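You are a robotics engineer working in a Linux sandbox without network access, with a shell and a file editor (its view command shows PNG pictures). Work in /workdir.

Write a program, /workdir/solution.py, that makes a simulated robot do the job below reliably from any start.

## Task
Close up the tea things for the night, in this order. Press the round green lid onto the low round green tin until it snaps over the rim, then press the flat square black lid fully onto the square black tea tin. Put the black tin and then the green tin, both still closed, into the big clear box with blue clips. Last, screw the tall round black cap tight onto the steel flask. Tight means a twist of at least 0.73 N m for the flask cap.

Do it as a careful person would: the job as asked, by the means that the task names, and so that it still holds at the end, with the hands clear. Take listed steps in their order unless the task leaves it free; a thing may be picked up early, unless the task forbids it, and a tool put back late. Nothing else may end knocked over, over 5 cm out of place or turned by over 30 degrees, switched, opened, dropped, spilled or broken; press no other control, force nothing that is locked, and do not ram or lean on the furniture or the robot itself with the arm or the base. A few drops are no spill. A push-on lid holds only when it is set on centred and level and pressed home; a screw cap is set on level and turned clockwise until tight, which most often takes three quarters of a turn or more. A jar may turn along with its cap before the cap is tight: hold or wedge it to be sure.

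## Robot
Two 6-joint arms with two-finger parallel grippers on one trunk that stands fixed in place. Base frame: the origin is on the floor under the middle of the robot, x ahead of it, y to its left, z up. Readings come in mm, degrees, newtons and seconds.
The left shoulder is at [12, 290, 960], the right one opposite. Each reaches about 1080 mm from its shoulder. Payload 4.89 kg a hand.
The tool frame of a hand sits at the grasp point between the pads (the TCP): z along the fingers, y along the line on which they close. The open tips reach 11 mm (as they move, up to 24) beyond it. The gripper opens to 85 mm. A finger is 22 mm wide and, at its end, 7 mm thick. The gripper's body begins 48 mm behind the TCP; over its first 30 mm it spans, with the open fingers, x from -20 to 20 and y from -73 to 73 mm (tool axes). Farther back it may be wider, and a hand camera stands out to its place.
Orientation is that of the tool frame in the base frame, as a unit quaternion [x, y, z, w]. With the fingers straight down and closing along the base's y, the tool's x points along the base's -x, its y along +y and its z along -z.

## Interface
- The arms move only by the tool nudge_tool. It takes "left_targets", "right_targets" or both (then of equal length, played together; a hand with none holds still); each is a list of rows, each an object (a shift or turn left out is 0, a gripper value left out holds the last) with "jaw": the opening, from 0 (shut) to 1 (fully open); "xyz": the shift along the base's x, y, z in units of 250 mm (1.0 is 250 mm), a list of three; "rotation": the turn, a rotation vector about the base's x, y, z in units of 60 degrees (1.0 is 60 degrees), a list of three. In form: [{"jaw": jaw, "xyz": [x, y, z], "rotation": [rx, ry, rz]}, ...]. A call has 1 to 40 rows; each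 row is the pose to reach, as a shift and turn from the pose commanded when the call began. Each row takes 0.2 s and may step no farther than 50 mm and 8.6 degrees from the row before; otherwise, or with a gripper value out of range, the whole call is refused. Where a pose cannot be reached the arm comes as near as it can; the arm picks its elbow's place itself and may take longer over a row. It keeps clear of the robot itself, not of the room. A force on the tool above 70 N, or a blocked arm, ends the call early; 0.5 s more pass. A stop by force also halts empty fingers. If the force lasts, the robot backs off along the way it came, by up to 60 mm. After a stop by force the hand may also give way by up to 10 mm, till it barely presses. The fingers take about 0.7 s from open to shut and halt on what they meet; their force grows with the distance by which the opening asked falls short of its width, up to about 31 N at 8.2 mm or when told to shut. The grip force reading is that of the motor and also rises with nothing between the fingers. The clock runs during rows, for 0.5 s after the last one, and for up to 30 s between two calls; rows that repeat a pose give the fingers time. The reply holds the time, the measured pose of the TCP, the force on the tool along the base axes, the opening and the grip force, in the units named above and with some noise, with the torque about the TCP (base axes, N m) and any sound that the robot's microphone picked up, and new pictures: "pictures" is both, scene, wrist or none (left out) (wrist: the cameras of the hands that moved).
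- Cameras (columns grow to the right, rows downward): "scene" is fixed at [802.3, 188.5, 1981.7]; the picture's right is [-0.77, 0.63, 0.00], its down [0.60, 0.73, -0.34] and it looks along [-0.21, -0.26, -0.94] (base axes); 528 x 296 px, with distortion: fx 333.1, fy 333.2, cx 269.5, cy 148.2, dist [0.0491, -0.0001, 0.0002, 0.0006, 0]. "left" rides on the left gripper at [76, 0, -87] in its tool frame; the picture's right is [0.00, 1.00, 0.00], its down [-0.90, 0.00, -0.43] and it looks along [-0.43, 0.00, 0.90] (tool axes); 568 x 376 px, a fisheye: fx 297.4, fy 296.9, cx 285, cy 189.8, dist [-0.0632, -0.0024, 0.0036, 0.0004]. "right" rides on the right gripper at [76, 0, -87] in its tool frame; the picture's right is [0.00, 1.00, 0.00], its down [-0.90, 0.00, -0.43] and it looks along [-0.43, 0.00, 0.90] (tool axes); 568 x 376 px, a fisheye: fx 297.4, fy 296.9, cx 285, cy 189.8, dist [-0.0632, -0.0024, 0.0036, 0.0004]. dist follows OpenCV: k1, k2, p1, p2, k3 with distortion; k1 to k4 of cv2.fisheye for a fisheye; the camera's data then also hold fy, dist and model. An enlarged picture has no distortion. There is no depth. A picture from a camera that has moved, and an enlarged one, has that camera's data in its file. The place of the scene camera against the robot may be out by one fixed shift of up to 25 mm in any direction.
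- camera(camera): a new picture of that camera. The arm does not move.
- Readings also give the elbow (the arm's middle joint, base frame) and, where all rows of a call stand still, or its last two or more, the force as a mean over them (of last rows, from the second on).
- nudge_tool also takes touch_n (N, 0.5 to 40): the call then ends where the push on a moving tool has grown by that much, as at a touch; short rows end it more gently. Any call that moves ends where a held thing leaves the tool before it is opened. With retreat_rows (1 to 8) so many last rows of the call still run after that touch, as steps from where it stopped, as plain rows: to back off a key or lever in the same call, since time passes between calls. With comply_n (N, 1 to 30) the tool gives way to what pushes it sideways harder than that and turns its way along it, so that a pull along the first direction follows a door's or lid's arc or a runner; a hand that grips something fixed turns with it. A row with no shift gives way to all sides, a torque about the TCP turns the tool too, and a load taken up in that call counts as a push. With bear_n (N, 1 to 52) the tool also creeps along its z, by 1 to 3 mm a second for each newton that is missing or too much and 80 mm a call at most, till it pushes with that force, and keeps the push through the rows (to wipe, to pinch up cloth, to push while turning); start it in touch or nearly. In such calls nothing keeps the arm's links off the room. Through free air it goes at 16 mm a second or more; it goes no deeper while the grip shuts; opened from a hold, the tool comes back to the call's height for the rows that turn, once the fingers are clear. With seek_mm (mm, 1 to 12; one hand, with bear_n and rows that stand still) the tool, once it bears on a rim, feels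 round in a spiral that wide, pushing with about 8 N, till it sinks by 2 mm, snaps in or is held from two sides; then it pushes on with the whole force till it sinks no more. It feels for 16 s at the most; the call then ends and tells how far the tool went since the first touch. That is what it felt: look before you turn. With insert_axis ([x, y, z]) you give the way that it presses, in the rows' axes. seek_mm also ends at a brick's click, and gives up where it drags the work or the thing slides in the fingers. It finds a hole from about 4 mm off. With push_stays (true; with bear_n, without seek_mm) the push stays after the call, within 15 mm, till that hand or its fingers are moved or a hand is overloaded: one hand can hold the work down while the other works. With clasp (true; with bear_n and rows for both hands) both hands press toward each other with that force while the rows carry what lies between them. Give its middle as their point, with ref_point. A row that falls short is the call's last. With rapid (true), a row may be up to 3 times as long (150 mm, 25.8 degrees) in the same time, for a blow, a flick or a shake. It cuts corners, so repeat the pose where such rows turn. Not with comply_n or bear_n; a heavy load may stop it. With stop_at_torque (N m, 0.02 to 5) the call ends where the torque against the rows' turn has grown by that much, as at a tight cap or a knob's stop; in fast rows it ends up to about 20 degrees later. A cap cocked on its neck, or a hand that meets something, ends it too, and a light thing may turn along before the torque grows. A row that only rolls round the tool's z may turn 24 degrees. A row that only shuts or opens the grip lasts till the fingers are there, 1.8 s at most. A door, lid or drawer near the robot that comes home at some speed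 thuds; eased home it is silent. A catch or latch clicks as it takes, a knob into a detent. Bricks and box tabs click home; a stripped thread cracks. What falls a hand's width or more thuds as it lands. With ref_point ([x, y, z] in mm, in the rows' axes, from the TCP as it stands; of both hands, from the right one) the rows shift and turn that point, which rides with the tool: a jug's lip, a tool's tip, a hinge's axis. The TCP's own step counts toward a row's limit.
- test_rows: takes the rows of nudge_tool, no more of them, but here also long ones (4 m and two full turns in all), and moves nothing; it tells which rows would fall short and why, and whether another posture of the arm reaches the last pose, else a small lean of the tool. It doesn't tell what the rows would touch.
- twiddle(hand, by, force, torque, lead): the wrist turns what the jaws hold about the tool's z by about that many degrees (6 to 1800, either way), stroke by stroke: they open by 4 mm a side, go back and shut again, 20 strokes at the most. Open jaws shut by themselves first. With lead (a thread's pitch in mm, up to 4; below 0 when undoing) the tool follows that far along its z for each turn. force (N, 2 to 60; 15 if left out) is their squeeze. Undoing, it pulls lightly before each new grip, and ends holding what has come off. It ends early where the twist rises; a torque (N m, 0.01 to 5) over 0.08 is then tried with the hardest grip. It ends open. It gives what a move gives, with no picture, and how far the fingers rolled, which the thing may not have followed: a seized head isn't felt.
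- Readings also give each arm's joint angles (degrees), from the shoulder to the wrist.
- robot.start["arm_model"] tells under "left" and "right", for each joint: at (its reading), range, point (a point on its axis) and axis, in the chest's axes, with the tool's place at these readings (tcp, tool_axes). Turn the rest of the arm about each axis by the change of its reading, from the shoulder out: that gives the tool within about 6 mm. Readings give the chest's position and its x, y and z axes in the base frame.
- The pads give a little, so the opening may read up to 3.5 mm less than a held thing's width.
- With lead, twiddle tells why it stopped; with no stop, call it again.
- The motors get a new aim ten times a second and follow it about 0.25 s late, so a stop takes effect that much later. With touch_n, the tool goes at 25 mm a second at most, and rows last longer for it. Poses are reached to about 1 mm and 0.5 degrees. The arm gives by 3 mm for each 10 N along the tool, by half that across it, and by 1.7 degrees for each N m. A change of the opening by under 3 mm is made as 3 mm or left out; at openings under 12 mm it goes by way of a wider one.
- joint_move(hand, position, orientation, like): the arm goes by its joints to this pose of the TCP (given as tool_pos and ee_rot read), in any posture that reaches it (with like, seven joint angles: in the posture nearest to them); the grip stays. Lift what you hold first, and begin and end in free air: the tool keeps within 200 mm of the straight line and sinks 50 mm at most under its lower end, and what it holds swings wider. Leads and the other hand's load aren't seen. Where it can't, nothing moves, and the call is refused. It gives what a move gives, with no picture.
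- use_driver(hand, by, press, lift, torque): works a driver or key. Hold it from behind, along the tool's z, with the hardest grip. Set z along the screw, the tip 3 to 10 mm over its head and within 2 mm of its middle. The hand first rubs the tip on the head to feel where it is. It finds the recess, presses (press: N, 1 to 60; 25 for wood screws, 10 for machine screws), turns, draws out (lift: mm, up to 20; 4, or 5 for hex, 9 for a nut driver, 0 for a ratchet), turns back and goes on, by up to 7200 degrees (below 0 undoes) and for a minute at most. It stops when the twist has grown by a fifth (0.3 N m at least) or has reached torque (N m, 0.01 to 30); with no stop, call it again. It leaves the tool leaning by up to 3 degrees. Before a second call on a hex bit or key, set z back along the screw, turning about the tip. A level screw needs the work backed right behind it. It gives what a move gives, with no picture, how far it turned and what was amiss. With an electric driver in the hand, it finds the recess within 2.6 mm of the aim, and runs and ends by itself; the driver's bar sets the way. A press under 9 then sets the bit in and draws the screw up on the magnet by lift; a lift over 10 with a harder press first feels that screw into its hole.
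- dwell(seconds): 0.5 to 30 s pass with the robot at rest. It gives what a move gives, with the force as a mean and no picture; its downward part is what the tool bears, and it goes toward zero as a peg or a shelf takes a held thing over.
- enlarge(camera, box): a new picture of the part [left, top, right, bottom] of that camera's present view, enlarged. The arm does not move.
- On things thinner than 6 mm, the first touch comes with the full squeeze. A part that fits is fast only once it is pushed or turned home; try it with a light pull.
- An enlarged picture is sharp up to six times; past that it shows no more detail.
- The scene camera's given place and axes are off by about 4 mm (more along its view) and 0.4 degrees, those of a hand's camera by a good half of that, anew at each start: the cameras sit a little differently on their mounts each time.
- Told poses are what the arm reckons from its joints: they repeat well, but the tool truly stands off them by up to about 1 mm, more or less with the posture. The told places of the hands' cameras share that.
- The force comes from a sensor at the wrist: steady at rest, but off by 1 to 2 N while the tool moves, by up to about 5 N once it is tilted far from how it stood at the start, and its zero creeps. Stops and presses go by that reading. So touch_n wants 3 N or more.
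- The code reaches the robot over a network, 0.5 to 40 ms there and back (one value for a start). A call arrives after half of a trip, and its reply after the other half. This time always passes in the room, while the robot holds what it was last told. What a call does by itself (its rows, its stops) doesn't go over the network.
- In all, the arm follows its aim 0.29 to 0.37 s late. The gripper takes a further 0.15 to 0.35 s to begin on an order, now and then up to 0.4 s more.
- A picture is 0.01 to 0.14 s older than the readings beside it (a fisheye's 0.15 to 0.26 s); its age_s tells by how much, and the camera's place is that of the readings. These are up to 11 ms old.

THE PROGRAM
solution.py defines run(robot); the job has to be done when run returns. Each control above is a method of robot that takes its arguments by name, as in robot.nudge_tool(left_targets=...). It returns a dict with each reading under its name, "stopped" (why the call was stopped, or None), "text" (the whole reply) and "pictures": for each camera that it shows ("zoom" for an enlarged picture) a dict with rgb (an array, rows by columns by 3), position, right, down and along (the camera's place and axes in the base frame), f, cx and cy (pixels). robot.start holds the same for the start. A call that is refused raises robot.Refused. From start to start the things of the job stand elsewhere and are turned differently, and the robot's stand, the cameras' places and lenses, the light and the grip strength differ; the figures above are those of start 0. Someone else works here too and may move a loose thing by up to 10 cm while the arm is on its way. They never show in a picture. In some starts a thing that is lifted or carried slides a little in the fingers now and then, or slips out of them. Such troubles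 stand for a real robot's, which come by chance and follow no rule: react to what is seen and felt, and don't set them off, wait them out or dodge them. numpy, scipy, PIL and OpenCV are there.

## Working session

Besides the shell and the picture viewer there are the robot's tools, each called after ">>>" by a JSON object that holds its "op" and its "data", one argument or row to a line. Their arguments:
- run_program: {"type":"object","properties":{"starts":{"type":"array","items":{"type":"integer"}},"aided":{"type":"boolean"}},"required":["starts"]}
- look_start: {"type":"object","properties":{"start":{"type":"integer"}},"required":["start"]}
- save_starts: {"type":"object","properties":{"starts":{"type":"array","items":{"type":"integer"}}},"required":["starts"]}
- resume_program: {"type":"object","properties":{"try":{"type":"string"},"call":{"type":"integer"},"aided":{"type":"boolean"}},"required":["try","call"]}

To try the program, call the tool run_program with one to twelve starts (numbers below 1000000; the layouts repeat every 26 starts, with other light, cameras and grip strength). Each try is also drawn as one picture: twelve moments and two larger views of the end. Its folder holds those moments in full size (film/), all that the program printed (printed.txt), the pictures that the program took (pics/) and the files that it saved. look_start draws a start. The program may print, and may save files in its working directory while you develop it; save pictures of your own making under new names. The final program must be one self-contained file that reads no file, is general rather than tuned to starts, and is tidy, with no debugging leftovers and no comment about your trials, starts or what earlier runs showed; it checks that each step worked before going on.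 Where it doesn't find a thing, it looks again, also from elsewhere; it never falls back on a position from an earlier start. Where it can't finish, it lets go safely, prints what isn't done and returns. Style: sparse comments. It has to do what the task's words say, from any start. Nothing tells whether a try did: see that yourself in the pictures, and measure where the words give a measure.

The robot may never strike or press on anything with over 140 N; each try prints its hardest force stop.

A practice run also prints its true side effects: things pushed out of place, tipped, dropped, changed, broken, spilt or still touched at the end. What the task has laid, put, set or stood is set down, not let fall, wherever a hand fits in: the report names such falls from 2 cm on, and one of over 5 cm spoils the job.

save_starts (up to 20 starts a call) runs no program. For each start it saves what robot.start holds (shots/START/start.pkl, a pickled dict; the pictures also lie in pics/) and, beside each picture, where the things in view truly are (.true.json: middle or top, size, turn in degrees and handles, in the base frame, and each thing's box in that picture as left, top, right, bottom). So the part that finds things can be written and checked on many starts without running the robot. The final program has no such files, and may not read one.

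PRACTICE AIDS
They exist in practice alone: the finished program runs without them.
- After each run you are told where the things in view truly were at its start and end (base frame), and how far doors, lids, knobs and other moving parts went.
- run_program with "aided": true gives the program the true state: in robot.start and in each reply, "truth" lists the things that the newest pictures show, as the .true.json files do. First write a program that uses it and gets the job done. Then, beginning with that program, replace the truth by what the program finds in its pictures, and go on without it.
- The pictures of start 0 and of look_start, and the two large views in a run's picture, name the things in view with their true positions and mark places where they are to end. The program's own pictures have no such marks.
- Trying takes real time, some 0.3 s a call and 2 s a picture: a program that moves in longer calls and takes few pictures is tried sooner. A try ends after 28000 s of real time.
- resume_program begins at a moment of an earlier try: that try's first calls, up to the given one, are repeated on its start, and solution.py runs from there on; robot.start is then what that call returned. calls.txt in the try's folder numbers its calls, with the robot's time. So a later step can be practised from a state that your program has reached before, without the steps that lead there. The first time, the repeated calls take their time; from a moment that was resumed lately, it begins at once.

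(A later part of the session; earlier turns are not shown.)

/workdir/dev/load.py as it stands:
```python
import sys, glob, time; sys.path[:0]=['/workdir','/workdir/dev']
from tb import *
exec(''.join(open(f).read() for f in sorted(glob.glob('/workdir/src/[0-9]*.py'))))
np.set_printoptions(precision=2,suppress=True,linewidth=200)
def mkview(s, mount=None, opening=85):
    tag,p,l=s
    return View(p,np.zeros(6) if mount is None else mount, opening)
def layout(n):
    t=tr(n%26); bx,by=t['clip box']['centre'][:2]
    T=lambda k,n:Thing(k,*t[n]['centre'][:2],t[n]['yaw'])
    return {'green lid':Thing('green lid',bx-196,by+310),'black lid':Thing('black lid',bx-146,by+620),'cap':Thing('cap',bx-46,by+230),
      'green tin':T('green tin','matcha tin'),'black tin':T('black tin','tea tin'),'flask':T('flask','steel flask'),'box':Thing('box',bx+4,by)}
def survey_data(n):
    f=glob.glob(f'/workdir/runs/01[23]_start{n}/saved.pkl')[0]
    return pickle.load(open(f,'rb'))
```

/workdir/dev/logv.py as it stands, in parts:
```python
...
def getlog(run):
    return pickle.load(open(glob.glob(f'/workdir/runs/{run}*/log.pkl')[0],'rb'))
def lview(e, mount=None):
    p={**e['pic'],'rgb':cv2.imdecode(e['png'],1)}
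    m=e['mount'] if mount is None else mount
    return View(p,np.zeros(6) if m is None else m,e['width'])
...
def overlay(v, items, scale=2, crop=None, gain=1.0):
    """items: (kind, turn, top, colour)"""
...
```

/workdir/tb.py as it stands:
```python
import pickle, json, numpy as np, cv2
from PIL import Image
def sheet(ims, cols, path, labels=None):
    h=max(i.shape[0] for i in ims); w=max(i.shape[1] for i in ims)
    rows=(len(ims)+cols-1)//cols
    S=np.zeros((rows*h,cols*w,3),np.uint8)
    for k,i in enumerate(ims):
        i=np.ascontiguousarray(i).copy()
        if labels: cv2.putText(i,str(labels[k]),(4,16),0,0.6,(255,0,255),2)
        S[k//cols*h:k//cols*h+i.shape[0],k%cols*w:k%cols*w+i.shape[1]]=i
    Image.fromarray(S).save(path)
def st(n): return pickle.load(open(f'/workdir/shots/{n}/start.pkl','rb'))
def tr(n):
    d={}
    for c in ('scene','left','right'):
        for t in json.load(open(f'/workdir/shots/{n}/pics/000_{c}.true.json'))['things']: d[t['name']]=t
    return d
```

```bash
cd /workdir; cat src/40_vision.py src/60_sight.py
```

```text
# ---------------------------------------------------------------- pictures

LENS = np.array([76.0, 0.0, -87.0])
LENS_AXES = np.array([[0, 1, 0], [-0.902, 0, -0.432], [-0.432, 0, 0.902]])


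class View:
    """A hand camera's picture. `mount` is the camera's estimated error: a turn (degrees) and a shift."""

    def __init__(self, picture, mount, opening):
        self.camera, self.mount = picture, mount
        self.position = np.asarray(picture["position"], float)
        self.axes = np.array([picture["right"], picture["down"], picture["along"]], float)
        self.colour = cv2.GaussianBlur(picture["rgb"].astype(np.float32), (0, 0), 0.7)
        self.tone = np.log(self.colour + 14)
        slope = np.hypot(cv2.Sobel(self.tone, -1, 1, 0), cv2.Sobel(self.tone, -1, 0, 1)) / 8
        self.contrast = np.sqrt((slope ** 2).mean(2))
        self.free = np.zeros(self.contrast.shape, np.uint8)
        self.free[2:-2, 2:-2] = 1
        rows, columns = np.indices(self.free.shape)
        self.free[np.hypot(columns - picture["cx"], rows - picture["cy"]) > 0.94 * picture["f"]] = 0
        links = [(0, s * y, z, 15) for s in (-1, 1) for y, z in ((opening / 2 + 4, -30), (38, -42), (26, -55))]
        for ball in np.concatenate([*hand_balls(opening), links]):
            if ball[2] > -75:
                centre = self.position + LENS_AXES @ (ball[:3] - LENS) @ self.axes
                radius = picture["f"] * (ball[3] + 1.5) / np.linalg.norm(centre - self.position)
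                cv2.circle(self.free, np.int32(self.project(centre)).tolist(), int(radius), 0, -1)

    def project(self, points, mount=None):
        mount = self.mount if mount is None else mount
        axes = Rotation.from_rotvec(mount[:3], degrees=True).as_matrix() @ self.axes
        x, y, z = np.moveaxis((points - self.position) @ axes.T + mount[3:], -1, 0)
        c, k = self.camera, self.camera["dist"]
        r = np.hypot(x, y) + 1e-9
        t = np.minimum(np.arctan2(r, z), 1.3)
        scale = t * (1 + t * t * (k[0] + t * t * (k[1] + t * t * (k[2] + t * t * k[3])))) / r
        return np.stack([c["cx"] + c["f"] * x * scale, c["cy"] + c["fy"] * y * scale], -1)

    @staticmethod
    def read(image, pixels):
        pixels = pixels.astype(np.float32)
        return cv2.remap(image, pixels[..., 0], pixels[..., 1], cv2.INTER_LINEAR)

    def hide(self, points):
        """Mask what lies behind these points' hull."""
        cv2.fillConvexPoly(self.free, cv2.convexHull(np.int32(self.project(points))), 0)


def colour_match(name, rgb, around):
    """How well a mean colour, and the grey level around it, fit a kind of thing (0 to 1)."""
    red, green, blue = np.moveaxis(rgb, -1, 0)
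    total = red + green + blue + 12
    greenness = (green - np.maximum(red, blue)) / total
    chroma = (rgb.max(-1) - rgb.min(-1)) / total
    shade = total / (3 * around + 12)
    if name == "green":
        return np.clip((greenness - 0.025) / 0.05, 0, 1)
    plain = np.clip((0.075 - greenness) / 0.03, 0, 1) * np.clip((0.26 - chroma) / 0.08, 0, 1)
    if name == "black":
        return plain * np.clip((0.9 - shade) / 0.25, 0, 1)
    return plain * np.clip((1.35 - shade) / 0.4, 0, 1) if name == "hollow" else plain


def search(views, kind, low, high, cell=2.5, foot=BENCH, best=4):
    """The likeliest places of a kind of thing in a region, as (score, Thing): where the pictures,
    laid into the plane of its rim, show that rim and its colour."""
    rim, colour = KINDS[kind].rim, KINDS[kind].colour
    half = int(math.hypot(rim.half_x, rim.half_y) / cell) + 8
    xs, ys = (np.arange(a - half * cell, b + half * cell, cell) for a, b in zip(low, high))
    plane = np.stack(np.broadcast_arrays(xs[:, None], ys, foot + rim.height), -1)
    grid = np.arange(-half, half + 1) * cell
    radius = np.hypot(*np.meshgrid(grid, grid))

    def blend(image, kernel):
        return cv2.filter2D(image, -1, (kernel / kernel.sum()).astype(np.float32), borderType=cv2.BORDER_CONSTANT)

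    edges, seen = np.zeros(plane.shape[:2] + (2,), np.float32), np.zeros(plane.shape[:2], np.float32)
    match, weight = seen.copy(), seen.copy()
    for view in views:
        pixels = view.project(plane)
        free = cv2.erode(view.read(view.free, pixels), np.ones((3, 3))).astype(np.float32)
        if not free.any():
            continue
        pixel = np.linalg.norm(view.position - plane.mean((0, 1))) / view.camera["f"]
        tone = view.read(cv2.GaussianBlur(view.tone, (0, 0), max(0.3, 0.4 * cell / pixel)), pixels)
        gx, gy = cv2.Sobel(tone, -1, 0, 1), cv2.Sobel(tone, -1, 1, 0)
        doubled = np.stack([(gx * gx - gy * gy).sum(2), (2 * gx * gy).sum(2)], -1)
        contrast = cv2.dilate(view.contrast, np.ones((int(cell / pixel) + 1,) * 2))
        strength = view.read(contrast ** 2 / (contrast ** 2 + 0.03 ** 2), pixels)
        edges += doubled * (free * strength / (np.linalg.norm(doubled, axis=2) + 1e-6))[..., None]
        seen += free
        inside, ring = radius < 0.8 * rim.half_y, abs(radius - rim.half_x - 14) < 6
        rgb, cover = view.read(view.colour, pixels) * free[..., None], blend(free, inside)
        around = blend(rgb.mean(2), ring) / (blend(free, ring) + 1e-3)
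        match += cover * colour_match(colour, blend(rgb, inside) / (cover[..., None] + 1e-3), around)
        weight += cover
    match = np.maximum(match, 0) / np.maximum(weight, 0.3)

    period = 90 if rim.half_x == rim.half_y else 180
    yaws = [0.0] if rim.round else np.arange(-period / 2, period / 2, 3.0 if period == 180 else 6.0)
    lines = [rim, KINDS[kind].hem] if colour == "clear" else [rim]
    points, normals = np.concatenate([line.outline(int(16 * (rim.half_x + rim.half_y) / cell)) for line in lines], 1)
    scores = []
    for yaw in yaws:
        at = tuple(np.round(points @ turn2(yaw).T / cell + half).astype(int).T)
        facing = 2 * (np.arctan2(normals[:, 1], normals[:, 0]) + math.radians(yaw))
        kernels = np.zeros((3, len(grid), len(grid)), np.float32)
        for kernel, values in zip(kernels, (np.cos(facing), np.sin(facing), 1.0)):
            np.add.at(kernel, at, values / len(points))
        along, across, cover = (cv2.filter2D(image, -1, kernel, borderType=cv2.BORDER_CONSTANT)
                                for image, kernel in zip((edges[..., 0], edges[..., 1], seen), kernels))
        scores.append((along + across) / np.maximum(cover + 0.15 * (len(views) - 1), 0.7))
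    scores = np.array(scores)[:, half:-half, half:-half]
    peak = scores.max(0) * match[half:-half, half:-half]
    found = []
    for _ in range(best):
        i, j = np.unravel_index(peak.argmax(), peak.shape)
        if peak[i, j] <= 0:
            break
        found.append((float(peak[i, j]), Thing(kind, xs[half + i], ys[half + j], yaws[scores[:, i, j].argmax()], foot)))
        cv2.circle(peak, (int(j), int(i)), int(35 / cell), 0, -1)
    return found


def outline_points(kind, turn, top, eye, count=120):
    """The sharpest edges of a thing whose rim has this turn (a matrix) and middle, in the thing's own
    axes: the rim, or the hem where a cover's wall faces the eye, or the flanks for an eye below the
    rim. Also their outward normals and their directions."""
    spec, eye = KINDS[kind], (eye - top) @ turn
    if eye[2] < 0:
        radius = spec.body.half_x
        opening = math.degrees(math.acos(radius / np.linalg.norm(eye[:2])))
        flanks = [np.r_[turn2(side * opening) @ eye[:2] / np.linalg.norm(eye[:2]), 0] for side in (-1, 1)]
        normals = np.repeat(flanks, count // 2, axis=0)
        heights = np.tile(np.linspace(50, 220, count // 2), 2) - spec.rim.height
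        return radius * normals + heights[:, None] * UP, normals, np.tile(UP, (count, 1))
    points, normals = (np.c_[a, np.zeros(count)] for a in spec.rim.outline(count))
    if spec.hem is not None:
        drop, flare = spec.rim.height - spec.hem.height, spec.hem.half_x - spec.rim.half_x
        hem = np.c_[spec.hem.outline(count)[0], np.full(count, -drop)]
        if spec.colour == "clear":
            points, normals = np.r_[points, hem], np.r_[normals, normals]
        else:
            facing = ((eye - points) * normals).sum(1) > -eye[2] * flare / drop
            points[facing] = hem[facing]
    return points, normals, np.cross(UP, normals)


def find_edges(view, points, normals, tangents, reach, dark):
    """For each point, the pixel of the best edge within `reach` mm across the outline, the direction
    across it, a weight that is 0 where no edge shows, and whether the point is in sight."""
    pixels = view.project(points)
    tangent = view.project(points + tangents) - pixels
    across = tangent[:, ::-1] * [1, -1] / np.linalg.norm(tangent, axis=1, keepdims=True)
    scale = ((view.project(points + normals) - pixels) * across).sum(1)
    across *= np.sign(scale)[:, None]
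    span = max(1.5, reach * np.median(np.abs(scale)))
    offsets = np.arange(-math.ceil(span) - 3, math.ceil(span) + 3.01, 0.25)
    probes = pixels[:, None] + offsets[:, None] * across[:, None]
    sideways = 0.9 * across[:, None, ::-1] * [1, -1]
    profile = sum(view.read(view.tone, probes + k * sideways) for k in (-1, 0, 1)) / 3
    slope = 4 * gaussian_filter1d(profile, 2.0, axis=1, order=1)
    power = np.sqrt((slope ** 2).mean(2))
    peaks = (power >= np.roll(power, 1, 1)) & (power > np.roll(power, -1, 1)) & (np.abs(offsets) <= span)
    if dark:
        peaks &= slope.sum(2) > 0
    merit = peaks * np.sqrt(power) * np.exp(-0.5 * (offsets / span) ** 2)
    row, at = np.arange(len(points)), np.clip(merit.argmax(1), 1, len(offsets) - 2)
    before, here, after = (power[row, at + k] for k in (-1, 0, 1))
    offset = offsets[at] + 0.125 * np.clip((before - after) / np.minimum(before - 2 * here + after, -1e-9), -1, 1)
    visible = view.read(view.free, pixels[None])[0] > 0
    weight = visible * merit.any(1) * np.clip((here - 0.012) / 0.04, 0, 1)
    return pixels + offset[:, None] * across, across, weight, visible


def fit_outline(views, kind, place, start, spread, reaches=(5.0, 2.5, 1.2), own_mounts=False):
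    """Fit parameters so that a thing's outline lies on the pictures' edges. `place` makes the turn and
    the middle of its top face of them; `spread` is how far each may plausibly be from `start`. With
    `own_mounts` the last six are the camera's mount. Gives them, and the share of the outline that fits."""
    start, spread = np.array(start, float), np.array(spread, float)
    params = start.copy()
    for reach in reaches:
        turn, top = place(params)
        found = []
        for view in views:
            if own_mounts:
                view.mount = params[-6:]
            points, normals, tangents = outline_points(kind, turn, top, view.position)
            dark = KINDS[kind].colour == "black" and view.position[2] > top[2]
            edges = find_edges(view, points @ turn.T + top, normals @ turn.T, tangents @ turn.T, reach, dark)
            found.append((view, points, *edges))

        def misses(p):
            turn, top = place(p)
            return np.concatenate([((view.project(points @ turn.T + top, p[-6:] if own_mounts else None) - edges)
                                    * across).sum(1) for view, points, edges, across, _, _ in found])

        weight, visible = (np.concatenate([f[i] for f in found]) for i in (4, 5))
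        soft = 0.6 * reach

        def residuals(p):
            miss = misses(p)
            return np.r_[0.4 * weight * miss / np.sqrt(1 + (miss / soft) ** 2) ** 0.8, (p - start) / spread]

        params = least_squares(residuals, params, x_scale=np.minimum(spread, 1.0), max_nfev=15).x
    fits = (weight > 0.2) & (np.abs(misses(params)) < 1.3)
    return params, fits.sum() / max(visible.sum(), 0.5 * len(visible))


def turn3(yaw, tilt_x=0.0, tilt_y=0.0):
    return Rotation.from_euler("ZXY", [yaw, tilt_x, tilt_y], degrees=True).as_matrix()


def refine(views, thing, reaches=(5.0, 2.5, 1.2), depth_error=0.3):
    """The exact place of a standing thing, and how well its outline fits."""
    spread = [20, 20, depth_error, 0.01 if thing.rim.round else 20]
    shifts = [(0, 0)]
    if thing.kind == "box":  # its rim's two edges are easily taken for each other
        shifts, reaches = np.mgrid[-7:8:7, -7:8:7].reshape(2, -1).T, (3.5, 2.0, 1.2)
    fits = [fit_outline(views, thing.kind, lambda p: (turn3(p[3]), p[:3]),
                        [*(thing.rim_middle + [dx, dy, 0]), thing.yaw], spread, reaches) for dx, dy in shifts]
    params, quality = max(fits, key=lambda fit: fit[1])
    return thing.at(params, yaw=params[3], foot=params[2] - thing.rim.height), quality


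class Floor:
    """What lies on the box's floor, told by the edges in pictures of it."""

    def __init__(self, views, box):
        self.grid = np.mgrid[-128:129:2, -78:79:2].transpose(1, 2, 0).astype(float)
        plane = np.dstack([box.xy + self.grid @ turn2(box.yaw).T, np.full(self.grid.shape[:2], BOX_FLOOR + 6)])
        self.edges = np.zeros(self.grid.shape[:2], complex)
        for view in views:
            pixels = view.project(plane)
            tone = view.read(cv2.GaussianBlur(view.tone, (0, 0), 1.0), pixels).mean(2)
            slope = (cv2.Sobel(tone, -1, 0, 1) + 1j * cv2.Sobel(tone, -1, 1, 0)) / 8
            free = cv2.erode(view.read(view.free, pixels), np.ones((3, 3)))
            self.edges += free * slope ** 2 / (np.abs(slope) ** 2 + 0.08 ** 2) / len(views)

    def cost(self, place, tin):
        """How bad a place is. A tall tin wants bare floor out of the way; a low one may also rest on
        one layer of things that bears it on all sides."""
        offsets = self.grid - place
        inside = tin.distance(offsets[..., 0], offsets[..., 1]) < 0
        edges, offsets = self.edges[inside], offsets[inside]
        cover = np.abs(edges).mean()
        if tin.height > 2 * tin.half_x:
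            return cover - 0.001 * np.linalg.norm(place)
        weakest = min(np.abs(edges[offsets @ turn2(angle)[:, 0] > 0.45 * tin.half_x]).mean()
                      for angle in range(0, 360, 45))
        return min(cover, 0.15 + 2 * (cover - abs(edges.mean())) - weakest) + 0.0005 * np.linalg.norm(place)


# ---------------------------------------------------------------- looking

SEARCH_LOW, SEARCH_HIGH = (250, -480), (1120, 650)
OVERVIEWS = [[(430, 230, 1300, 0, 0), (680, 210, 1300, 0, 15), (790, 120, 1340, -165, -35)],
             [(560, 400, 1330, -40, 10), (560, 20, 1330, 0, 20), (720, 300, 1350, -150, -30)]]


class Rig:
    """The two arms and their cameras among the things."""

    def __init__(self, robot):
        self.body, self.world = Body(robot), World()
        self.things = self.world.things
        self.holds, self.mounts, self.floor = {}, {}, None

    def space(self, hand, **options):
        load = self.holds[hand].hull() if hand in self.holds else None
        return self.world.space(hand, self.body.pose(other(hand)), load, **options)

    def access(self, hand, poses, thing, without, near=None):
        room, pose = self.world.access(hand, poses, thing, without, self.body.pose(other(hand)), near)
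        if room < LEAST_ROOM - 2:
            raise Trouble(f"the {hand} hand has no room at the {thing.kind}")
        return pose

    def way(self, hand, pose, climb_cost):
        way = Router(self.space(hand), self.body.aim[hand], pose, climb_cost).find()
        if way is None:
            raise Trouble(f"the {hand} arm has no clear way")
        return way

    def go(self, hand, pose):
        climb_cost, step = (4, 26) if hand in self.holds else (0, 42)
        self.body.follow(hand, self.way(hand, pose, climb_cost)[1:], step)

    def park(self, hand):
        if leg_length(self.body.aim[hand], PARKED[hand]) > 20:
            self.go(hand, PARKED[hand])

    def look(self, hand, name=None):
        """A picture, with what is held and what may stand in front of the named thing masked out."""
        picture = self.body.call("camera", camera=hand)["pictures"][hand]
        view = View(picture, self.mounts.get(hand, np.zeros(6)), self.body.width(hand))
        if hand in self.holds:
            pose = self.body.pose(hand)
            self.check_hold(self.holds[hand], pose, view)
            view.hide(pose[:3] + rotation(pose).apply(self.holds[hand].hull()))
        if name is not None:
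            level = self.things[name].rim_middle[2]
            for neighbour in self.things.keys() - {name, "box"}:
                if self.things[neighbour].top > level + 10:
                    view.hide(self.things[neighbour].hull(above=level))
        return view

    @staticmethod
    def check_hold(hold, pose, view):
        """Measure how far a held thing has slid down, or else how it has tipped, between the pads."""
        axes, (turn, middle) = rotation(pose).as_matrix(), hold.as_gripped

        def in_tool(p):
            return turn3(0, 0, p[2]) @ turn, middle - p[0] * turn[:, 2] + [p[1], 0, 0]

        def place(p):
            turn, middle = in_tool(p)
            return axes @ turn, pose[:3] + axes @ (middle + [0, p[3], 0])

        for spread, least in (([6, 0.01, 0.01, 0.5], 0.55), ([6, 4, 6, 0.5], 0.8)):
            fits = [fit_outline([view], hold.origin.kind, place, [slid, 0, 0, 0], spread, (5, 2.5, 1.0))
                    for slid in (0, 7, 14)]
            params, quality = max(fits, key=lambda fit: fit[1] - 0.01 * np.abs(fit[0]).sum())
            if quality > least:
                hold.turn, hold.middle = in_tool(params * (np.abs(params) > 1.5))
                return

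    def survey(self, names):
        """Look over the bench with both hands and find the named things."""
        views = []
        for overview, least_closed in zip(OVERVIEWS, (0.4, 0.25)):
            for hand in reversed(HANDS):
                self.park(other(hand))
                side = mirror(hand)[1]
                for x, y, z, spin, pitch in overview:
                    self.go(hand, make_pose((x, side * y), z, side * spin, pitch))
                    views.append(self.look(hand))
            found = self.identify(views, names, least_closed)
            missing = [name for name in names if name not in found]
            if not missing:
                break
        for name in names:
            self.things.pop(name, None)
        self.things.update({name: thing for name, thing in found.items() if thing is not None})
        if missing:
            raise Trouble(f"the {missing[0]} is nowhere to be seen")

    def identify(self, views, names, least_closed):
        """The things by name. A cover that sits on its vessel is None."""
        def candidates(kind):
            return search(views, kind, SEARCH_LOW, SEARCH_HIGH, cell=3.0)

        def apart(thing, others):
            return all(t.beside(thing.xy) > 20 for t in others if t and "box" not in (t.kind, thing.kind))

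        known = [thing for name, thing in self.things.items() if name not in names]
        kinds = {name: "closed " + name if name in COVERS and COVERS[name] not in names else name for name in names}
        found = {}
        scored = [(score, name, thing) for name in names for score, thing in candidates(kinds[name])]
        for score, name, thing in sorted(scored, key=lambda entry: -entry[0]):
            least = 0.2 if name in COVERS else 0.3
            if score > least and name not in found and apart(thing, [*known, *found.values()]):
                found[name] = thing
        for vessel, cover in COVERS.items():
            if cover in names and not (vessel in found and cover in found):
                others = known + [thing for name, thing in found.items() if name not in (vessel, cover)]
                for score, thing in candidates("closed " + vessel):
                    if score > least_closed and apart(thing, others):
                        found[vessel], found[cover] = thing, None
                        break
        return found

    def recognise(self, view, name, just_seen=False):
        """The thing as one picture shows it near its old place, or None. If it was `just_seen` there
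        from elsewhere, a poorer fit will do."""
        thing, best, best_merit = self.things[name], None, 0.0
        neighbours = [t for n, t in self.things.items() if "box" not in (n, name) and t.beside(thing.xy) > 10]
        level_known = view.mount.any() and (name == "box" or thing.foot == BENCH and not self.world.boxed(thing))
        for score, guess in search([view], thing.kind, thing.xy - 140, thing.xy + 140, 2.0, thing.foot, 3):
            if score > max(0.25, best_merit) and all(t.beside(guess.xy) > 10 for t in neighbours):
                guess, quality = refine([view], guess, depth_error=0.3 if level_known else 4.0)
                expected = just_seen and np.linalg.norm(guess.xy - thing.xy) < 12
                if quality > (0.5 if expected else 0.6 if name == "box" else 0.7) and score * quality > best_merit:
                    best, best_merit = replace(guess, yaw=thing.yaw) if thing.body.round else guess, score * quality
        return replace(best, foot=thing.foot) if best and (level_known or not view.mount.any()) else best

    def locate(self, hand, name, near=None):
        """Find a thing's exact place from close by; if it is gone, look from farther off and another side."""
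        if hand not in self.mounts:
            self.calibrate(hand)
        thing, wide, just_seen = self.things[name], False, False
        if near is None:
            near = make_pose(thing.xy, thing.top + 80, middle_spin(hand, thing.xy))
        for _ in range(5):
            aside = near + [*(self.things[name].xy - thing.xy), 0, 0, 0, 0]
            self.go(hand, self.world.viewpoint(self.space(hand), name, aside, 1 + wide, hold=self.holds.get(hand)))
            view = self.look(hand, name)
            seen = self.recognise(view, name, just_seen)
            if seen is None and wide:
                break
            if seen is None:
                near = make_pose(near, near[2], near[3] + 70)
            else:
                shift, self.things[name] = np.linalg.norm(seen.xy - self.things[name].xy), seen
                if shift < 25 and not wide:
                    return view
            wide, just_seen = seen is None, seen is not None
        raise Trouble(f"the {name} is not where it was seen")

    def calibrate(self, hand):
        """Find how the camera sits on its mount, from views of one low thing from several sides."""
        low = [name for name in self.things if self.things[name].top < BENCH + 60 and self.things[name].foot == BENCH]
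        name = min(low or ["flask"], key=lambda n: abs(np.linalg.norm(self.things[n].xy - shoulder(hand)) - 550))
        self.mounts[hand] = np.zeros(6)
        try:
            views = [self.locate(hand, name)]
            thing, first = self.things[name], self.body.aim[hand]
            for spin, scale, high in ((95, 1.0, True), (0, 1.6, False), (-95, 1.0, False)):
                self.go(hand, self.world.viewpoint(self.space(hand), name, first + [0, 0, 0, spin, 0, 0], scale, high))
                views.append(self.look(hand, name))
            start, height = [thing.x, thing.y, thing.yaw, *np.zeros(6)], thing.rim_middle[2]
            spread = [20, 20, 0.01 if thing.rim.round else 20, *[0.3] * 3, *[2.5] * 3]
            params, quality = fit_outline(views, thing.kind, lambda p: (turn3(p[2]), np.r_[p[:2], height]),
                                          start, spread, (8, 5, 2.5, 1.2, 0.8), own_mounts=True)
            if quality < 0.75:
                raise Trouble(f"the views of the {name} do not agree")
        except Trouble:
            del self.mounts[hand]
            raise
        self.mounts[hand], self.things[name] = params[3:], thing.at(params, yaw=params[2])

    def follow_box(self, view):
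        """Take the box's new place from a partial view of it, if it has clearly been moved."""
        box, seen = self.things["box"], self.recognise(view, "box")
        if seen and np.linalg.norm(seen.xy - box.xy) > 12 and refine([view], box)[1] < 0.55:
            self.things["box"] = seen

    def study_box(self, hand):
        """Measure the box and see what lies in it."""
        box = self.things["box"]
        spin = box.yaw + (90 if hand == "right" else -90)
        views = [self.locate(hand, "box", make_pose(box.xy, box.top + 120, spin - turn)) for turn in (0, spin)]
        self.things["box"] = replace(refine(views, self.things["box"])[0], foot=BENCH)
        self.floor = Floor(views, self.things["box"])
```

```bash
cd /workdir; cat build.sh devbuild.sh dev/trace.py dev/sum.sh dev/tr.sh dev/sub.py dev/h_flip.py; ls; ls tries 2>/dev/null | tail -15
```

```text
#!/bin/bash
cd /workdir; cat src/[0-9]*.py > solution.py
#!/bin/bash
cd /workdir; cat src/[0-9]*.py dev/trace.py > solution.py; python -m py_compile solution.py


# ---- development trace (not part of the final program)
import pickle as _pickle, time as _time
_LOG, _DEPTH = [], [0]
_NAMES = {'green tin': 'matcha tin', 'black tin': 'tea tin', 'flask': 'steel flask', 'green lid': 'matcha tin lid', 'black lid': 'lid', 'cap': 'flask cap', 'box': 'clip box'}
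def _fmt(a):
    if isinstance(a, Thing): return f'{a.kind}({a.x:.1f},{a.y:.1f},y{a.yaw:.1f},f{a.foot:.1f})'
    if isinstance(a, np.ndarray): return str(np.round(a, 1).tolist()) if a.size < 10 else '[..]'
    if isinstance(a, (float, np.floating)): return f'{a:.2f}'
    if isinstance(a, (tuple, list)): return '(' + ','.join(_fmt(x) for x in a) + ')' if len(a) < 9 else '[..]'
    if isinstance(a, dict): return '{' + ', '.join(_fmt(v) for v in a.values()) + '}'
    if isinstance(a, (View, Hold, Floor)): return type(a).__name__
    return 'f' if callable(a) else str(a)
_STATE = {'t': 0.0, 'n': 0}
def _say(text): print(f"{_STATE['t']:6.1f} #{_STATE['n']:<4d}" + '  ' * _DEPTH[0] + text)
def _trace(cls, name, enter=True, result=True):
    raw = cls.__dict__[name]; f = raw.__func__ if isinstance(raw, staticmethod) else raw
    def g(*a, **k):
        args = ' '.join(_fmt(x) for x in a[0 if isinstance(raw, staticmethod) else 1:])
        if enter: _say(f'{name} {args}')
        _DEPTH[0] += enter
        try: r = f(*a, **k)
        finally: _DEPTH[0] -= enter
        if result and (r is not None or not enter): _say(f'{name} {"" if enter else args} -> {_fmt(r)}')
        return r
    setattr(cls, name, staticmethod(g) if isinstance(raw, staticmethod) else g)
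for _n in list(Job.__dict__):
    if not _n.startswith('_') and _n not in ('perform', 'back_off', 'let_go'): _trace(Job, _n)
for _n in ('survey', 'calibrate', 'study_box'): _trace(Rig, _n)
for _n in ('identify', 'recognise'): _trace(Rig, _n, enter=False)
_trace(Body, 'weight', enter=False)
for _n in ('box_spot', 'capping', 'relay'): _trace(World, _n, enter=False)
_fit = fit_outline
def fit_outline(views, kind, place, start, *a, **k):
    p, q = _fit(views, kind, place, start, *a, **k)
    if kind != 'box' and (q > 0.5 or start[0] == 0 or start[0] > 100): _say(f'. fit {kind} {np.round(p, 2).tolist()} q{q:.2f}')
    return p, q
_refine = refine
def refine(views, thing, *a, **k):
    t, q = _refine(views, thing, *a, **k)
    if t.kind == 'box': _say(f'. fit {_fmt(t)} q{q:.2f}')
    return t, q
_call = Body.call
def _traced_call(self, name, **args):
    r = _call(self, name, **args)
    _STATE['n'] += 1; _STATE['t'] = r.get('t', _STATE['t'])
    hand = 'left' if 'left_targets' in args else 'right'
    if name == 'camera':
        h = args['camera']; p = r['pictures'][h]
        job = _STATE['job']
        _LOG.append(dict(n=_STATE['n'], hand=h, pic={**p, 'rgb': None}, png=cv2.imencode('.png', p['rgb'])[1], pose=self.pose(h), width=self.width(h), mount=job.mounts.get(h),
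                         things={k: vars(v) for k, v in job.things.items()}, truth=r.get('truth'),
                         hold=None if h not in job.holds else dict(name=job.holds[h].name, origin=vars(job.holds[h].origin), turn=job.holds[h].turn, middle=job.holds[h].middle)))
        tr = [f"{k}{t['centre']}y{t['yaw']}t{t['tilt']}" for k, v in _NAMES.items() for t in r.get('truth') or [] if t['name'] == v and np.hypot(*(np.array(t['centre'][:2]) - self.pose(h)[:2])) < 130]
        _say(f'. pic{len(_LOG) - 1} {h} at {_fmt(self.pose(h))} ' + ' '.join(tr))
    elif name == 'nudge_tool' and (r['stopped'] or r.get('heard') or any(k in args for k in ('touch_n', 'bear_n')) or 'jaw' in args[hand + '_targets'][0] or _STATE.get('all')):
        _say(f". {hand} {_fmt(self.pose(hand))} w{r[hand + '_grip_width']} g{r[hand + '_finger_force']} F{r[hand + '_ft_force']} Mz{r[hand + '_moment'][2]} {r.get('heard') or ''} {(r['stopped'] or '').split(';')[0][10:]}")
    return r
Body.call = _traced_call
_check = Rig.check_hold
def _traced_check(hold, pose, view):
    before = hold.middle.copy(); _check(hold, pose, view)
    if np.linalg.norm(hold.middle - before) > 2.5: _say(f'SLID {hold.name} {_fmt(hold.middle - before)} tilt {np.degrees(np.arccos(min(1, hold.turn[:, 2] @ hold.as_gripped[0][:, 2]))):.1f}')
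Rig.check_hold = staticmethod(_traced_check)
_rec = Rig.recognise
def _traced_rec(self, view, name, *a):
    r = _rec(self, view, name, *a)
    if r is not None and np.linalg.norm(r.xy - self.things[name].xy) > 15: _say(f'MOVED {name} {np.linalg.norm(r.xy - self.things[name].xy):.0f}')
    return r
Rig.recognise = _traced_rec
_init = Job.__init__
def _traced_init(self, robot):
    _init(self, robot); _STATE['job'] = self
Job.__init__ = _traced_init
_tighten = Job.tighten
def _traced_tighten(self, *a):
    _STATE['all'] = True
    try: return _tighten(self, *a)
    finally: _STATE['all'] = False
Job.tighten = _traced_tighten
ATTEMPTS = 3
_run = run
def run(robot):
    import sys
    out = sys.stdout
    class Tee:
        def __init__(s): s.f = open('trace.txt', 'w'); s.line = ''
        def write(s, t):
            s.f.write(t); s.line += t
            if s.line.endswith('\n'):
                if ' #' not in s.line[:9]: out.write(f"[{_STATE['t']:.0f}s #{_STATE['n']}] " + s.line)
                s.line = ''
        def flush(s): s.f.flush(); out.flush()
    sys.stdout = Tee()
    try: _run(robot)
    finally:
        print(f'cpu {_time.process_time():.0f}s pictures {len(_LOG)}')
        sys.stdout.flush(); sys.stdout = out
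        _pickle.dump(_LOG, open('log.pkl', 'wb'))
#!/bin/bash
# one-line digest of each run of a batch
for d in /workdir/runs/$1_*; do t=$d/trace.txt
echo "== $(basename $d): snaps $(grep -c snap $t); lower $(grep -E 'lower +-> ' $t | awk '{printf "%.1f ", $NF}'); press $(grep -E 'press +-> ' $t | awk '{printf "%.1f ", $NF}'); Mz $(awk '/tighten (right|left)/{on=1} /put_flask_back/{on=0} on' $t | grep -o "Mz[-0-9.]*" | tr -d 'Mz' | sort -g | tail -1)"
grep -E "carry_flask +-> False|grasp +-> False|lift +-> False|recognise.*-> None|left the tool|thud|crack|Trouble|Not done|SLID|MOVED" $t | sed 's/  */ /g' | cut -c1-150 | head -${N:-8}
done
#!/bin/bash
# usage: tr.sh run from to  (call numbers)
awk -v a=${2:-0} -v b=${3:-99999} '{n=$2; sub("#","",n); if ($2 !~ /^#/) {if (on) print; next}; on=(n+0>=a && n+0<=b); if (on) print}' /workdir/runs/$1*/trace.txt | sed 's/the force on the tool changed by as much as was asked/TOUCH/; s/ (left hand)//; s/ (right hand)//; s/  */ /g' | cut -c1-${W:-200}
def sub(path, old, new, count=1):
    path='/workdir/'+path
    s=open(path).read(); assert old in s,(path,old); open(path,'w').write(s.replace(old,new,count))
def between(path, a, b, new):
    path='/workdir/'+path
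    s=open(path).read(); i=s.index(a); j=s.index(b,i) if b else len(s); open(path,'w').write(s[:i]+new+s[j:])

# harness: turn the covers upside down first
_perform = Job.perform
def _flip_first(self, step):
    if self.world.fence is None:
        self.make_safe(); self.survey(sorted(self.loose)); self.world.mark_out()
        for name in ('green lid', 'black lid'):
            try: self.turn_over(name)
            except Trouble as t: print('harness:', t); self.make_safe()
            self.handled.add(name)
        self.make_safe()
        try: self.survey(sorted(self.loose))
        except Trouble as t: print('harness:', t)
    return _perform(self, step)
Job.perform = _flip_first
__pycache__
build.sh
dev
devbuild.sh
pics
runs
shots
solution.py
src
src_v1
src_v2
start0
tb.py
```

```bash
cd /workdir; cp -r src src_v3; W=170 dev/tr.sh 031_start123 185 235 | head -90; ls runs/031_start123; ls runs/031_start123/pics | head -80 | tr '\n' ' '; cat dev/logv.py
```

```text
 387.5 #186 . left [659.9, 21.0, 1045.3, -22.8, 75.9, 0.5] w75.2 g32.5 F[0.4, -0.2, -0.2] Mz0.01 
 387.5 #186 carry_flask -> True
 387.5 #186 take right cap 0 [660.0, 20.0, 0.0, 183.9, 0.0, 0.0]
 387.5 #186 grip_from_above right cap 0 [660.0, 20.0, 0.0, 183.9, 0.0, 0.0]
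 394.8 #189 . pic36 right at [543.2, -119.5, 954.9, 179.4, -23.8, 0.1] 
 394.8 #189 . fit cap [598.58, -120.45, 894.38, -0.0] q1.00
 394.8 #189 recognise View cap False -> cap(598.6,-120.4,y-0.0,f850.0)
 394.8 #189 grasp right cap [598.6, -120.4, 880.0, 135.0, 0.0, 0.0] 39 4
 402.8 #192 . right [598.8, -120.0, 879.9, 134.7, 0.1, 0.3] w85.1 g0.1 F[0.0, 0.0, 0.5] Mz0.01 
 405.2 #193 . right [598.8, -119.9, 879.9, 134.7, 0.0, 0.3] w74.5 g33.1 F[-0.3, 0.1, 0.5] Mz0.02 
 405.2 #193 grasp -> True
 405.2 #193 lift right cap 30
 407.3 #194 lift -> True
 407.3 #194 set_on right flask 8 [660.0, 20.0, 0.0, 183.9, 0.0, 0.0]
 411.1 #195 . right [601.6, -26.6, 1188.7, 164.3, 0.2, 0.3] w4.4 g2.0 F[0.3, -0.5, -0.5] Mz0.0 thud, thud row 15: the held thing left the tool
Trouble: the right arm was stopped in row 15: the held thing left the tool; the commanded pose is now the measured one.
 411.1 #195 make_safe 
 412.9 #196 . left [659.9, 20.7, 1045.3, -22.7, 75.8, 0.4] w84.7 g0.0 F[-0.6, -0.3, -0.2] Mz0.0 
 417.7 #198 . right [601.6, -26.5, 1188.8, 164.4, 0.1, 0.2] w85.1 g0.0 F[0.0, 0.4, -0.1] Mz0.0 
 431.2 #201 survey (box,cap,flask)
 434.3 #203 . pic37 right at [429.7, -230.2, 1299.9, 0.0, 0.1, -0.1] 
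 437.1 #205 . pic38 right at [679.6, -209.8, 1299.7, -0.1, 15.2, 0.0] 
 446.3 #208 . pic39 right at [789.5, -120.4, 1339.5, 164.6, -34.8, -0.2] 
 456.7 #212 . pic40 left at [429.8, 230.0, 1300.0, 0.0, 0.2, 0.0] 
 459.5 #214 . pic41 left at [679.9, 210.2, 1299.8, 0.0, 15.1, -0.1] 
 468.7 #217 . pic42 left at [790.0, 120.0, 1340.0, -165.0, -34.9, -0.1] 
 468.7 #217 identify (View,View,View,View,View,View) (box,cap,flask) 0.40 -> {flask(661.0,21.0,y0.0,f850.0), cap(607.0,-180.0,y0.0,f850.0), box(649.0,-354.0,y0.0,f850.0)}
 468.7 #217 cap_flask 
 468.7 #217 capping (left) -> (left,left,flask(661.0,21.0,y0.0,f850.0),None)
 468.7 #217 hold_flask left
 481.7 #220 . pic43 left at [685.4, 10.8, 1207.2, -22.6, 0.1, -0.1] 
 481.7 #220 . fit flask [661.22, 20.32, 1128.97, -0.0] q0.97
 481.7 #220 recognise View flask False -> flask(661.2,20.3,y0.0,f850.0)
 485.9 #222 . pic44 left at [575.8, 55.7, 1045.0, -22.4, 75.9, -0.4] 
 485.9 #222 . fit flask [662.29, 20.33, 1129.0, 0.0] q0.76
 485.9 #222 grasp left flask [659.4, 21.1, 1045.0, -22.5, 76.0, 0.0] 90.00 3
 497.2 #228 . left [658.7, 21.0, 1045.0, -23.2, 76.0, 0.9] w84.7 g0.0 F[-0.9, -0.8, -0.6] Mz0.09 
 498.9 #229 . left [658.8, 21.4, 1045.2, -23.4, 76.2, 1.1] w75.2 g32.4 F[-0.4, -0.2, -0.3] Mz0.07 
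 498.9 #229 grasp -> True
 498.9 #229 capping (left) (left) -> (left,left,flask(661.2,20.3,y0.0,f850.0),None)
 498.9 #229 move_flask left flask(661.2,20.3,y0.0,f850.0)
 498.9 #229 take right cap 0 [661.2, 20.3, 0.0, 183.9, 0.0, 0.0]
 498.9 #229 grip_from_above right cap 0 [661.2, 20.3, 0.0, 183.9, 0.0, 0.0]
 504.7 #231 . pic45 right at [610.2, -193.7, 1012.9, -74.9, -0.1, -0.1] 
 504.7 #231 . fit cap [603.89, -180.61, 894.42, 0.0] q0.78
 504.7 #231 recognise View cap False -> cap(603.9,-180.6,y0.0,f850.0)
 504.7 #231 grasp right cap [603.9, -180.6, 880.0, -75.0, 0.0, 0.0] 39 4
 510.6 #234 . right [604.2, -180.7, 879.9, -74.9, 0.2, -0.0] w85.1 g0.1 F[-0.3, -0.1, 0.6] Mz0.02 
 512.2 #235 . right [604.2, -180.7, 880.2, -74.9, 0.2, -0.1] w74.9 g33.1 F[0.1, 0.0, 0.3] Mz0.01 
 512.2 #235 grasp -> True
 512.2 #235 lift right cap 30
calls.txt
film
film.png
log.pkl
pics
printed.txt
solution.py
trace.txt
000_left.json 000_left.png 000_right.json 000_right.png 000_scene.json 000_scene.png 005_right.json 005_right.png 008_right.json 008_right.png 012_right.json 012_right.png 018_left.json 018_left.png 020_left.json 020_left.png 024_left.json 024_left.png 028_left.json 028_left.png 031_left.json 031_left.png 033_left.json 033_left.png 036_left.json 036_left.png 038_left.json 038_left.png 051_left.json 051_left.png 053_left.json 053_left.png 063_left.json 063_left.png 073_left.json 073_left.png 085_left.json 085_left.png 088_left.json 088_left.png 100_left.json 100_left.png 112_right.json 112_right.png 114_right.json 114_right.png 116_right.json 116_right.png 119_right.json 119_right.png 121_right.json 121_right.png 124_right.json 124_right.png 126_right.json 126_right.png 134_right.json 134_right.png 137_right.json 137_right.png 146_right.json 146_right.png 148_right.json 148_right.png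 150_right.json 150_right.png 157_right.json 157_right.png 160_right.json 160_right.png 168_right.json 168_right.png 170_right.json 170_right.png 175_left.json 175_left.png 178_left.json 178_left.png 226_right.json 226_right.png from load import *
def getlog(run):
    return pickle.load(open(glob.glob(f'/workdir/runs/{run}*/log.pkl')[0],'rb'))
def lview(e, mount=None):
    p={**e['pic'],'rgb':cv2.imdecode(e['png'],1)}
    m=e['mount'] if mount is None else mount
    return View(p,np.zeros(6) if m is None else m,e['width'])
def lthing(d): return Thing(**d)
NAMES = {'green tin': 'matcha tin', 'black tin': 'tea tin', 'flask': 'steel flask', 'green lid': 'matcha tin lid', 'black lid': 'lid', 'cap': 'flask cap', 'box': 'clip box'}
def ltruth(e,name):
    for t in e['truth'] or []:
        if t['name']==NAMES[name]: return t
def overlay(v, items, scale=2, crop=None, gain=1.0):
    """items: (kind, turn, top, colour)"""
    im=np.clip(v.camera['rgb']*gain,0,255).astype(np.uint8)
    im=cv2.resize(im,None,fx=scale,fy=scale,interpolation=cv2.INTER_CUBIC)
    allp=[]
    for kind,turn,top,col in items:
        pts,n,t=outline_points(kind,turn,top,v.position,80)
        px=v.project(pts@turn.T+top); allp.append(px)
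        for q in px: cv2.circle(im,(int((q[0]+.5)*scale),int((q[1]+.5)*scale)),1,col,-1)
    if crop:
        c=np.concatenate(allp).mean(0)*scale; r=crop
        x0=int(np.clip(c[0]-r,0,im.shape[1]-2*r)); y0=int(np.clip(c[1]-r,0,im.shape[0]-2*r))
        im=im[y0:y0+2*r,x0:x0+2*r]
    return im
def item(t,col=(255,0,0)): return (t.kind,turn3(t.yaw),t.rim_middle,col)
def helditem(e,col=(255,255,0)):
    h=e['hold']; ax=rotation(e['pose']).as_matrix()
    return (h['origin']['kind'],ax@h['turn'],e['pose'][:3]+ax@h['middle'],col)
```

```bash
cd /workdir; W=190 dev/tr.sh 031_start122 55 100 | head -70
```

```text
 125.9 #59 . left [700.2, 319.4, 863.3, -90.3, 0.1, 0.4] w84.7 g0.0 F[0.1, -0.4, 1.0] Mz-0.01 
 128.2 #60 . left [700.2, 319.4, 863.5, -90.3, 0.1, 0.4] w81.6 g25.0 F[0.0, -0.4, 1.2] Mz-0.01 
 128.2 #60 grasp -> True
 128.2 #60 lift left black lid 30
 130.2 #61 lift -> True
 130.2 #61 fetch -> left
 130.2 #61 set_on left black tin 5 [700.8, 319.1, 893.9, -90.2, 0.3, 0.3]
 134.8 #63 . pic15 left at [891.2, 100.4, 1071.3, -33.5, 12.1, 0.1] 
 134.8 #63 . fit black lid [5.37, 0.0, 0.0, -0.04] q0.85
 134.8 #63 . fit black lid [5.41, 0.0, 0.0, -0.03] q0.86
 134.8 #63 . fit black lid [5.45, 0.0, -0.0, -0.02] q0.86
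 134.8 #63 SLID black lid [0.0, -0.0, 5.4] tilt 0.0
 134.8 #63 . fit black tin [861.72, 119.51, 962.38, 24.22] q1.00
 134.8 #63 recognise View black tin False -> black tin(861.7,119.5,y24.2,f850.0)
 134.8 #63 hover left black lid(861.7,119.5,y24.2,f948.0) black tin [700.8, 319.1, 893.9, -90.2, 0.3, 0.3]
 141.8 #65 . pic16 left at [861.6, 119.9, 996.3, -155.8, 0.2, 0.3] 
 141.8 #65 . fit black lid [1.74, -0.0, -0.0, 0.0] q0.28
 141.8 #65 . fit black lid [11.83, -0.0, 0.0, 0.56] q0.70
 141.8 #65 . fit black lid [16.63, 0.0, 0.0, -0.24] q0.62
 141.8 #65 SLID black lid [0.0, -0.0, 6.4] tilt 0.0
 143.4 #66 hover -> [861.9, 119.6, 973.3, -155.8, 0.1, 0.4]
 143.4 #66 lower left [861.9, 119.6, 973.3, -155.8, 0.1, 0.4]
 147.7 #70 . left [861.8, 119.8, 992.9, -155.8, 0.1, 0.3] w81.6 g25.2 F[-0.4, -0.2, 0.4] Mz0.02 
 150.3 #71 . left [861.9, 120.0, 985.4, -155.8, 0.2, 0.3] w81.6 g24.1 F[-0.3, -0.6, 0.3] Mz0.0 row 10: TOUCH
 150.3 #71 lower -> 12.06
 150.3 #72 . pic17 left at [861.9, 120.0, 985.4, -155.8, 0.2, 0.3] 
 150.3 #72 . fit black lid [2.66, 0.0, -0.0, -0.03] q0.33
 150.3 #72 . fit black lid [10.73, -0.0, -0.0, 0.36] q0.57
 150.3 #72 . fit black lid [15.29, 0.0, 0.0, -0.33] q0.52
 151.8 #73 lower left [863.1, 120.1, 972.2, -155.8, 0.1, 0.4]
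 158.3 #78 . left [863.2, 120.3, 983.4, -155.8, 0.2, 0.3] w81.6 g24.6 F[-0.4, -0.1, 0.7] Mz0.01 row 9: TOUCH
 158.3 #78 lower -> 11.17
 158.3 #79 . pic18 left at [863.2, 120.3, 983.4, -155.8, 0.2, 0.3] 
 158.3 #79 . fit black lid [4.6, 0.0, 0.0, -0.08] q0.34
 158.3 #79 . fit black lid [7.1, -0.91, 4.61, 0.07] q0.63
 158.3 #79 . fit black lid [10.95, 2.43, -4.69, 0.45] q0.83
 158.3 #79 . fit black lid [13.14, 1.31, -0.59, 0.27] q0.74
 159.9 #80 lower left [860.0, 123.2, 972.2, 114.2, -4.6, 0.4]
Trouble: nudge_tool was refused: row 1 steps farther than a row can; nothing moved.
 159.9 #80 make_safe 
 159.9 #80 set_down left black lid(700.6,319.2,y-0.3,f850.0)
 159.9 #80 hover left black lid(700.6,319.2,y-0.3,f850.0)
 165.6 #82 . pic19 left at [701.1, 316.3, 889.6, -90.4, -4.9, 0.3] 
 165.6 #82 . fit black lid [-1.67, 0.0, -0.0, -0.01] q0.19
 165.6 #82 . fit black lid [11.02, 0.0, -0.0, -0.0] q0.60
 167.2 #83 hover -> [700.6, 319.4, 874.5, -90.3, 0.1, 0.4]
 167.2 #83 lower left [700.6, 319.4, 874.5, -90.3, 0.1, 0.4]
 174.4 #88 . left [700.3, 319.1, 879.0, -90.4, -0.0, 0.3] w77.9 g23.8 F[-0.4, -0.2, 1.4] Mz0.02 row 13: TOUCH
 174.4 #88 lower -> 4.48
 174.4 #88 leave left 850.00
 176.1 #89 . left [700.3, 319.1, 879.1, -90.4, -0.0, 0.3] w85.3 g0.1 F[-0.2, -0.2, 1.1] Mz0.0 
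 181.9 #91 survey (black lid,black tin,box,cap,flask,green tin)
 185.0 #93 . pic20 right at [430.1, -230.1, 1299.8, 0.0, -0.1, 0.2] 
 187.7 #95 . pic21 right at [679.9, -209.7, 1300.2, -0.0, 14.8, 0.4] 
 196.9 #98 . pic22 right at [790.0, -119.7, 1339.9, 165.1, -35.1, 0.2] 
```

```bash
cd /workdir; ls runs | sed 's/_start.*//' | sort | uniq -c | awk '{printf "%s:%s ", $2,$1}'; echo; for d in runs/*; do t=$d/trace.txt; [ -f $t ] || continue; awk -v d=$(basename $d) '/lift (left|right) /{last=$0} /left the tool/ && /#/ {split(last,a,"lift "); print d, a[2], "|", $0}' $t | sed 's/  */ /g' | cut -c1-190; done
```

```text
002:1 003:1 004:1 005:1 006:1 007:1 008:1 009:1 010:1 011:1 012:10 013:10 014:1 015:1 016:4 017:4 018:4 019:4 020:8 021:12 022:6 023:12 024:4 025:4 026:2 027:3 028:3 029:1 030:1 031:12 
019_start0 left black lid 30 | 126.1 #59 . left [653.4, 267.3, 986.8, -1.3, 12.2, 0.1] w40.8 g2.2 F[-0.3, 0.0, -0.8] Mz-0.03 row 6 (left hand): the held thing left the tool
021_start62 left green lid 30 | 85.0 #34 . left [407.2, 25.1, 985.9, -27.7, 12.2, -0.4] w34.3 g1.9 F[-0.2, 0.0, -0.1] Mz0.02 thud row 7 (left hand): the held thing left the tool
025_start1 | 93.0 #37 . left [504.5, 9.5, 919.6, -0.1, 3.7, -0.1] w48.6 g2.4 F[-0.4, -0.3, 0.1] Mz-0.02 row 25 (left hand): the held thing left the tool
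031_start114 left green lid 30 | 88.5 #37 . left [411.2, 23.6, 983.9, -31.6, 0.6, 0.0] w26.3 g1.5 F[-0.3, -0.1, -0.2] Mz0.0 thud row 7 (left hand): the held thing left the tool
031_start123 right cap 30 | 411.1 #195 . right [601.6, -26.6, 1188.7, 164.3, 0.2, 0.3] w4.4 g2.0 F[0.3, -0.5, -0.5] Mz0.0 thud, thud row 15 (right hand): the held thing left the tool
```

```bash
cd /workdir/dev; cat load.py; rm -f ../pics/a.png; python - <<'E'
from logv import *
L=getlog('031_start123')
ims=[]
for i in (36,45):
    v=lview(L[i]); ims.append(overlay(v,[],scale=1))
im=np.concatenate(ims,1)
from PIL import Image
Image.fromarray(im).save('/workdir/pics/a.png')
E
```

```text
import sys, glob, time; sys.path[:0]=['/workdir','/workdir/dev']
from tb import *
exec(''.join(open(f).read() for f in sorted(glob.glob('/workdir/src/[0-9]*.py'))))
np.set_printoptions(precision=2,suppress=True,linewidth=200)
def mkview(s, mount=None, opening=85):
    tag,p,l=s
    return View(p,np.zeros(6) if mount is None else mount, opening)
def layout(n):
    t=tr(n%26); bx,by=t['clip box']['centre'][:2]
    T=lambda k,n:Thing(k,*t[n]['centre'][:2],t[n]['yaw'])
    return {'green lid':Thing('green lid',bx-196,by+310),'black lid':Thing('black lid',bx-146,by+620),'cap':Thing('cap',bx-46,by+230),
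      'green tin':T('green tin','matcha tin'),'black tin':T('black tin','tea tin'),'flask':T('flask','steel flask'),'box':Thing('box',bx+4,by)}
def survey_data(n):
    f=glob.glob(f'/workdir/runs/01[23]_start{n}/saved.pkl')[0]
    return pickle.load(open(f,'rb'))
```

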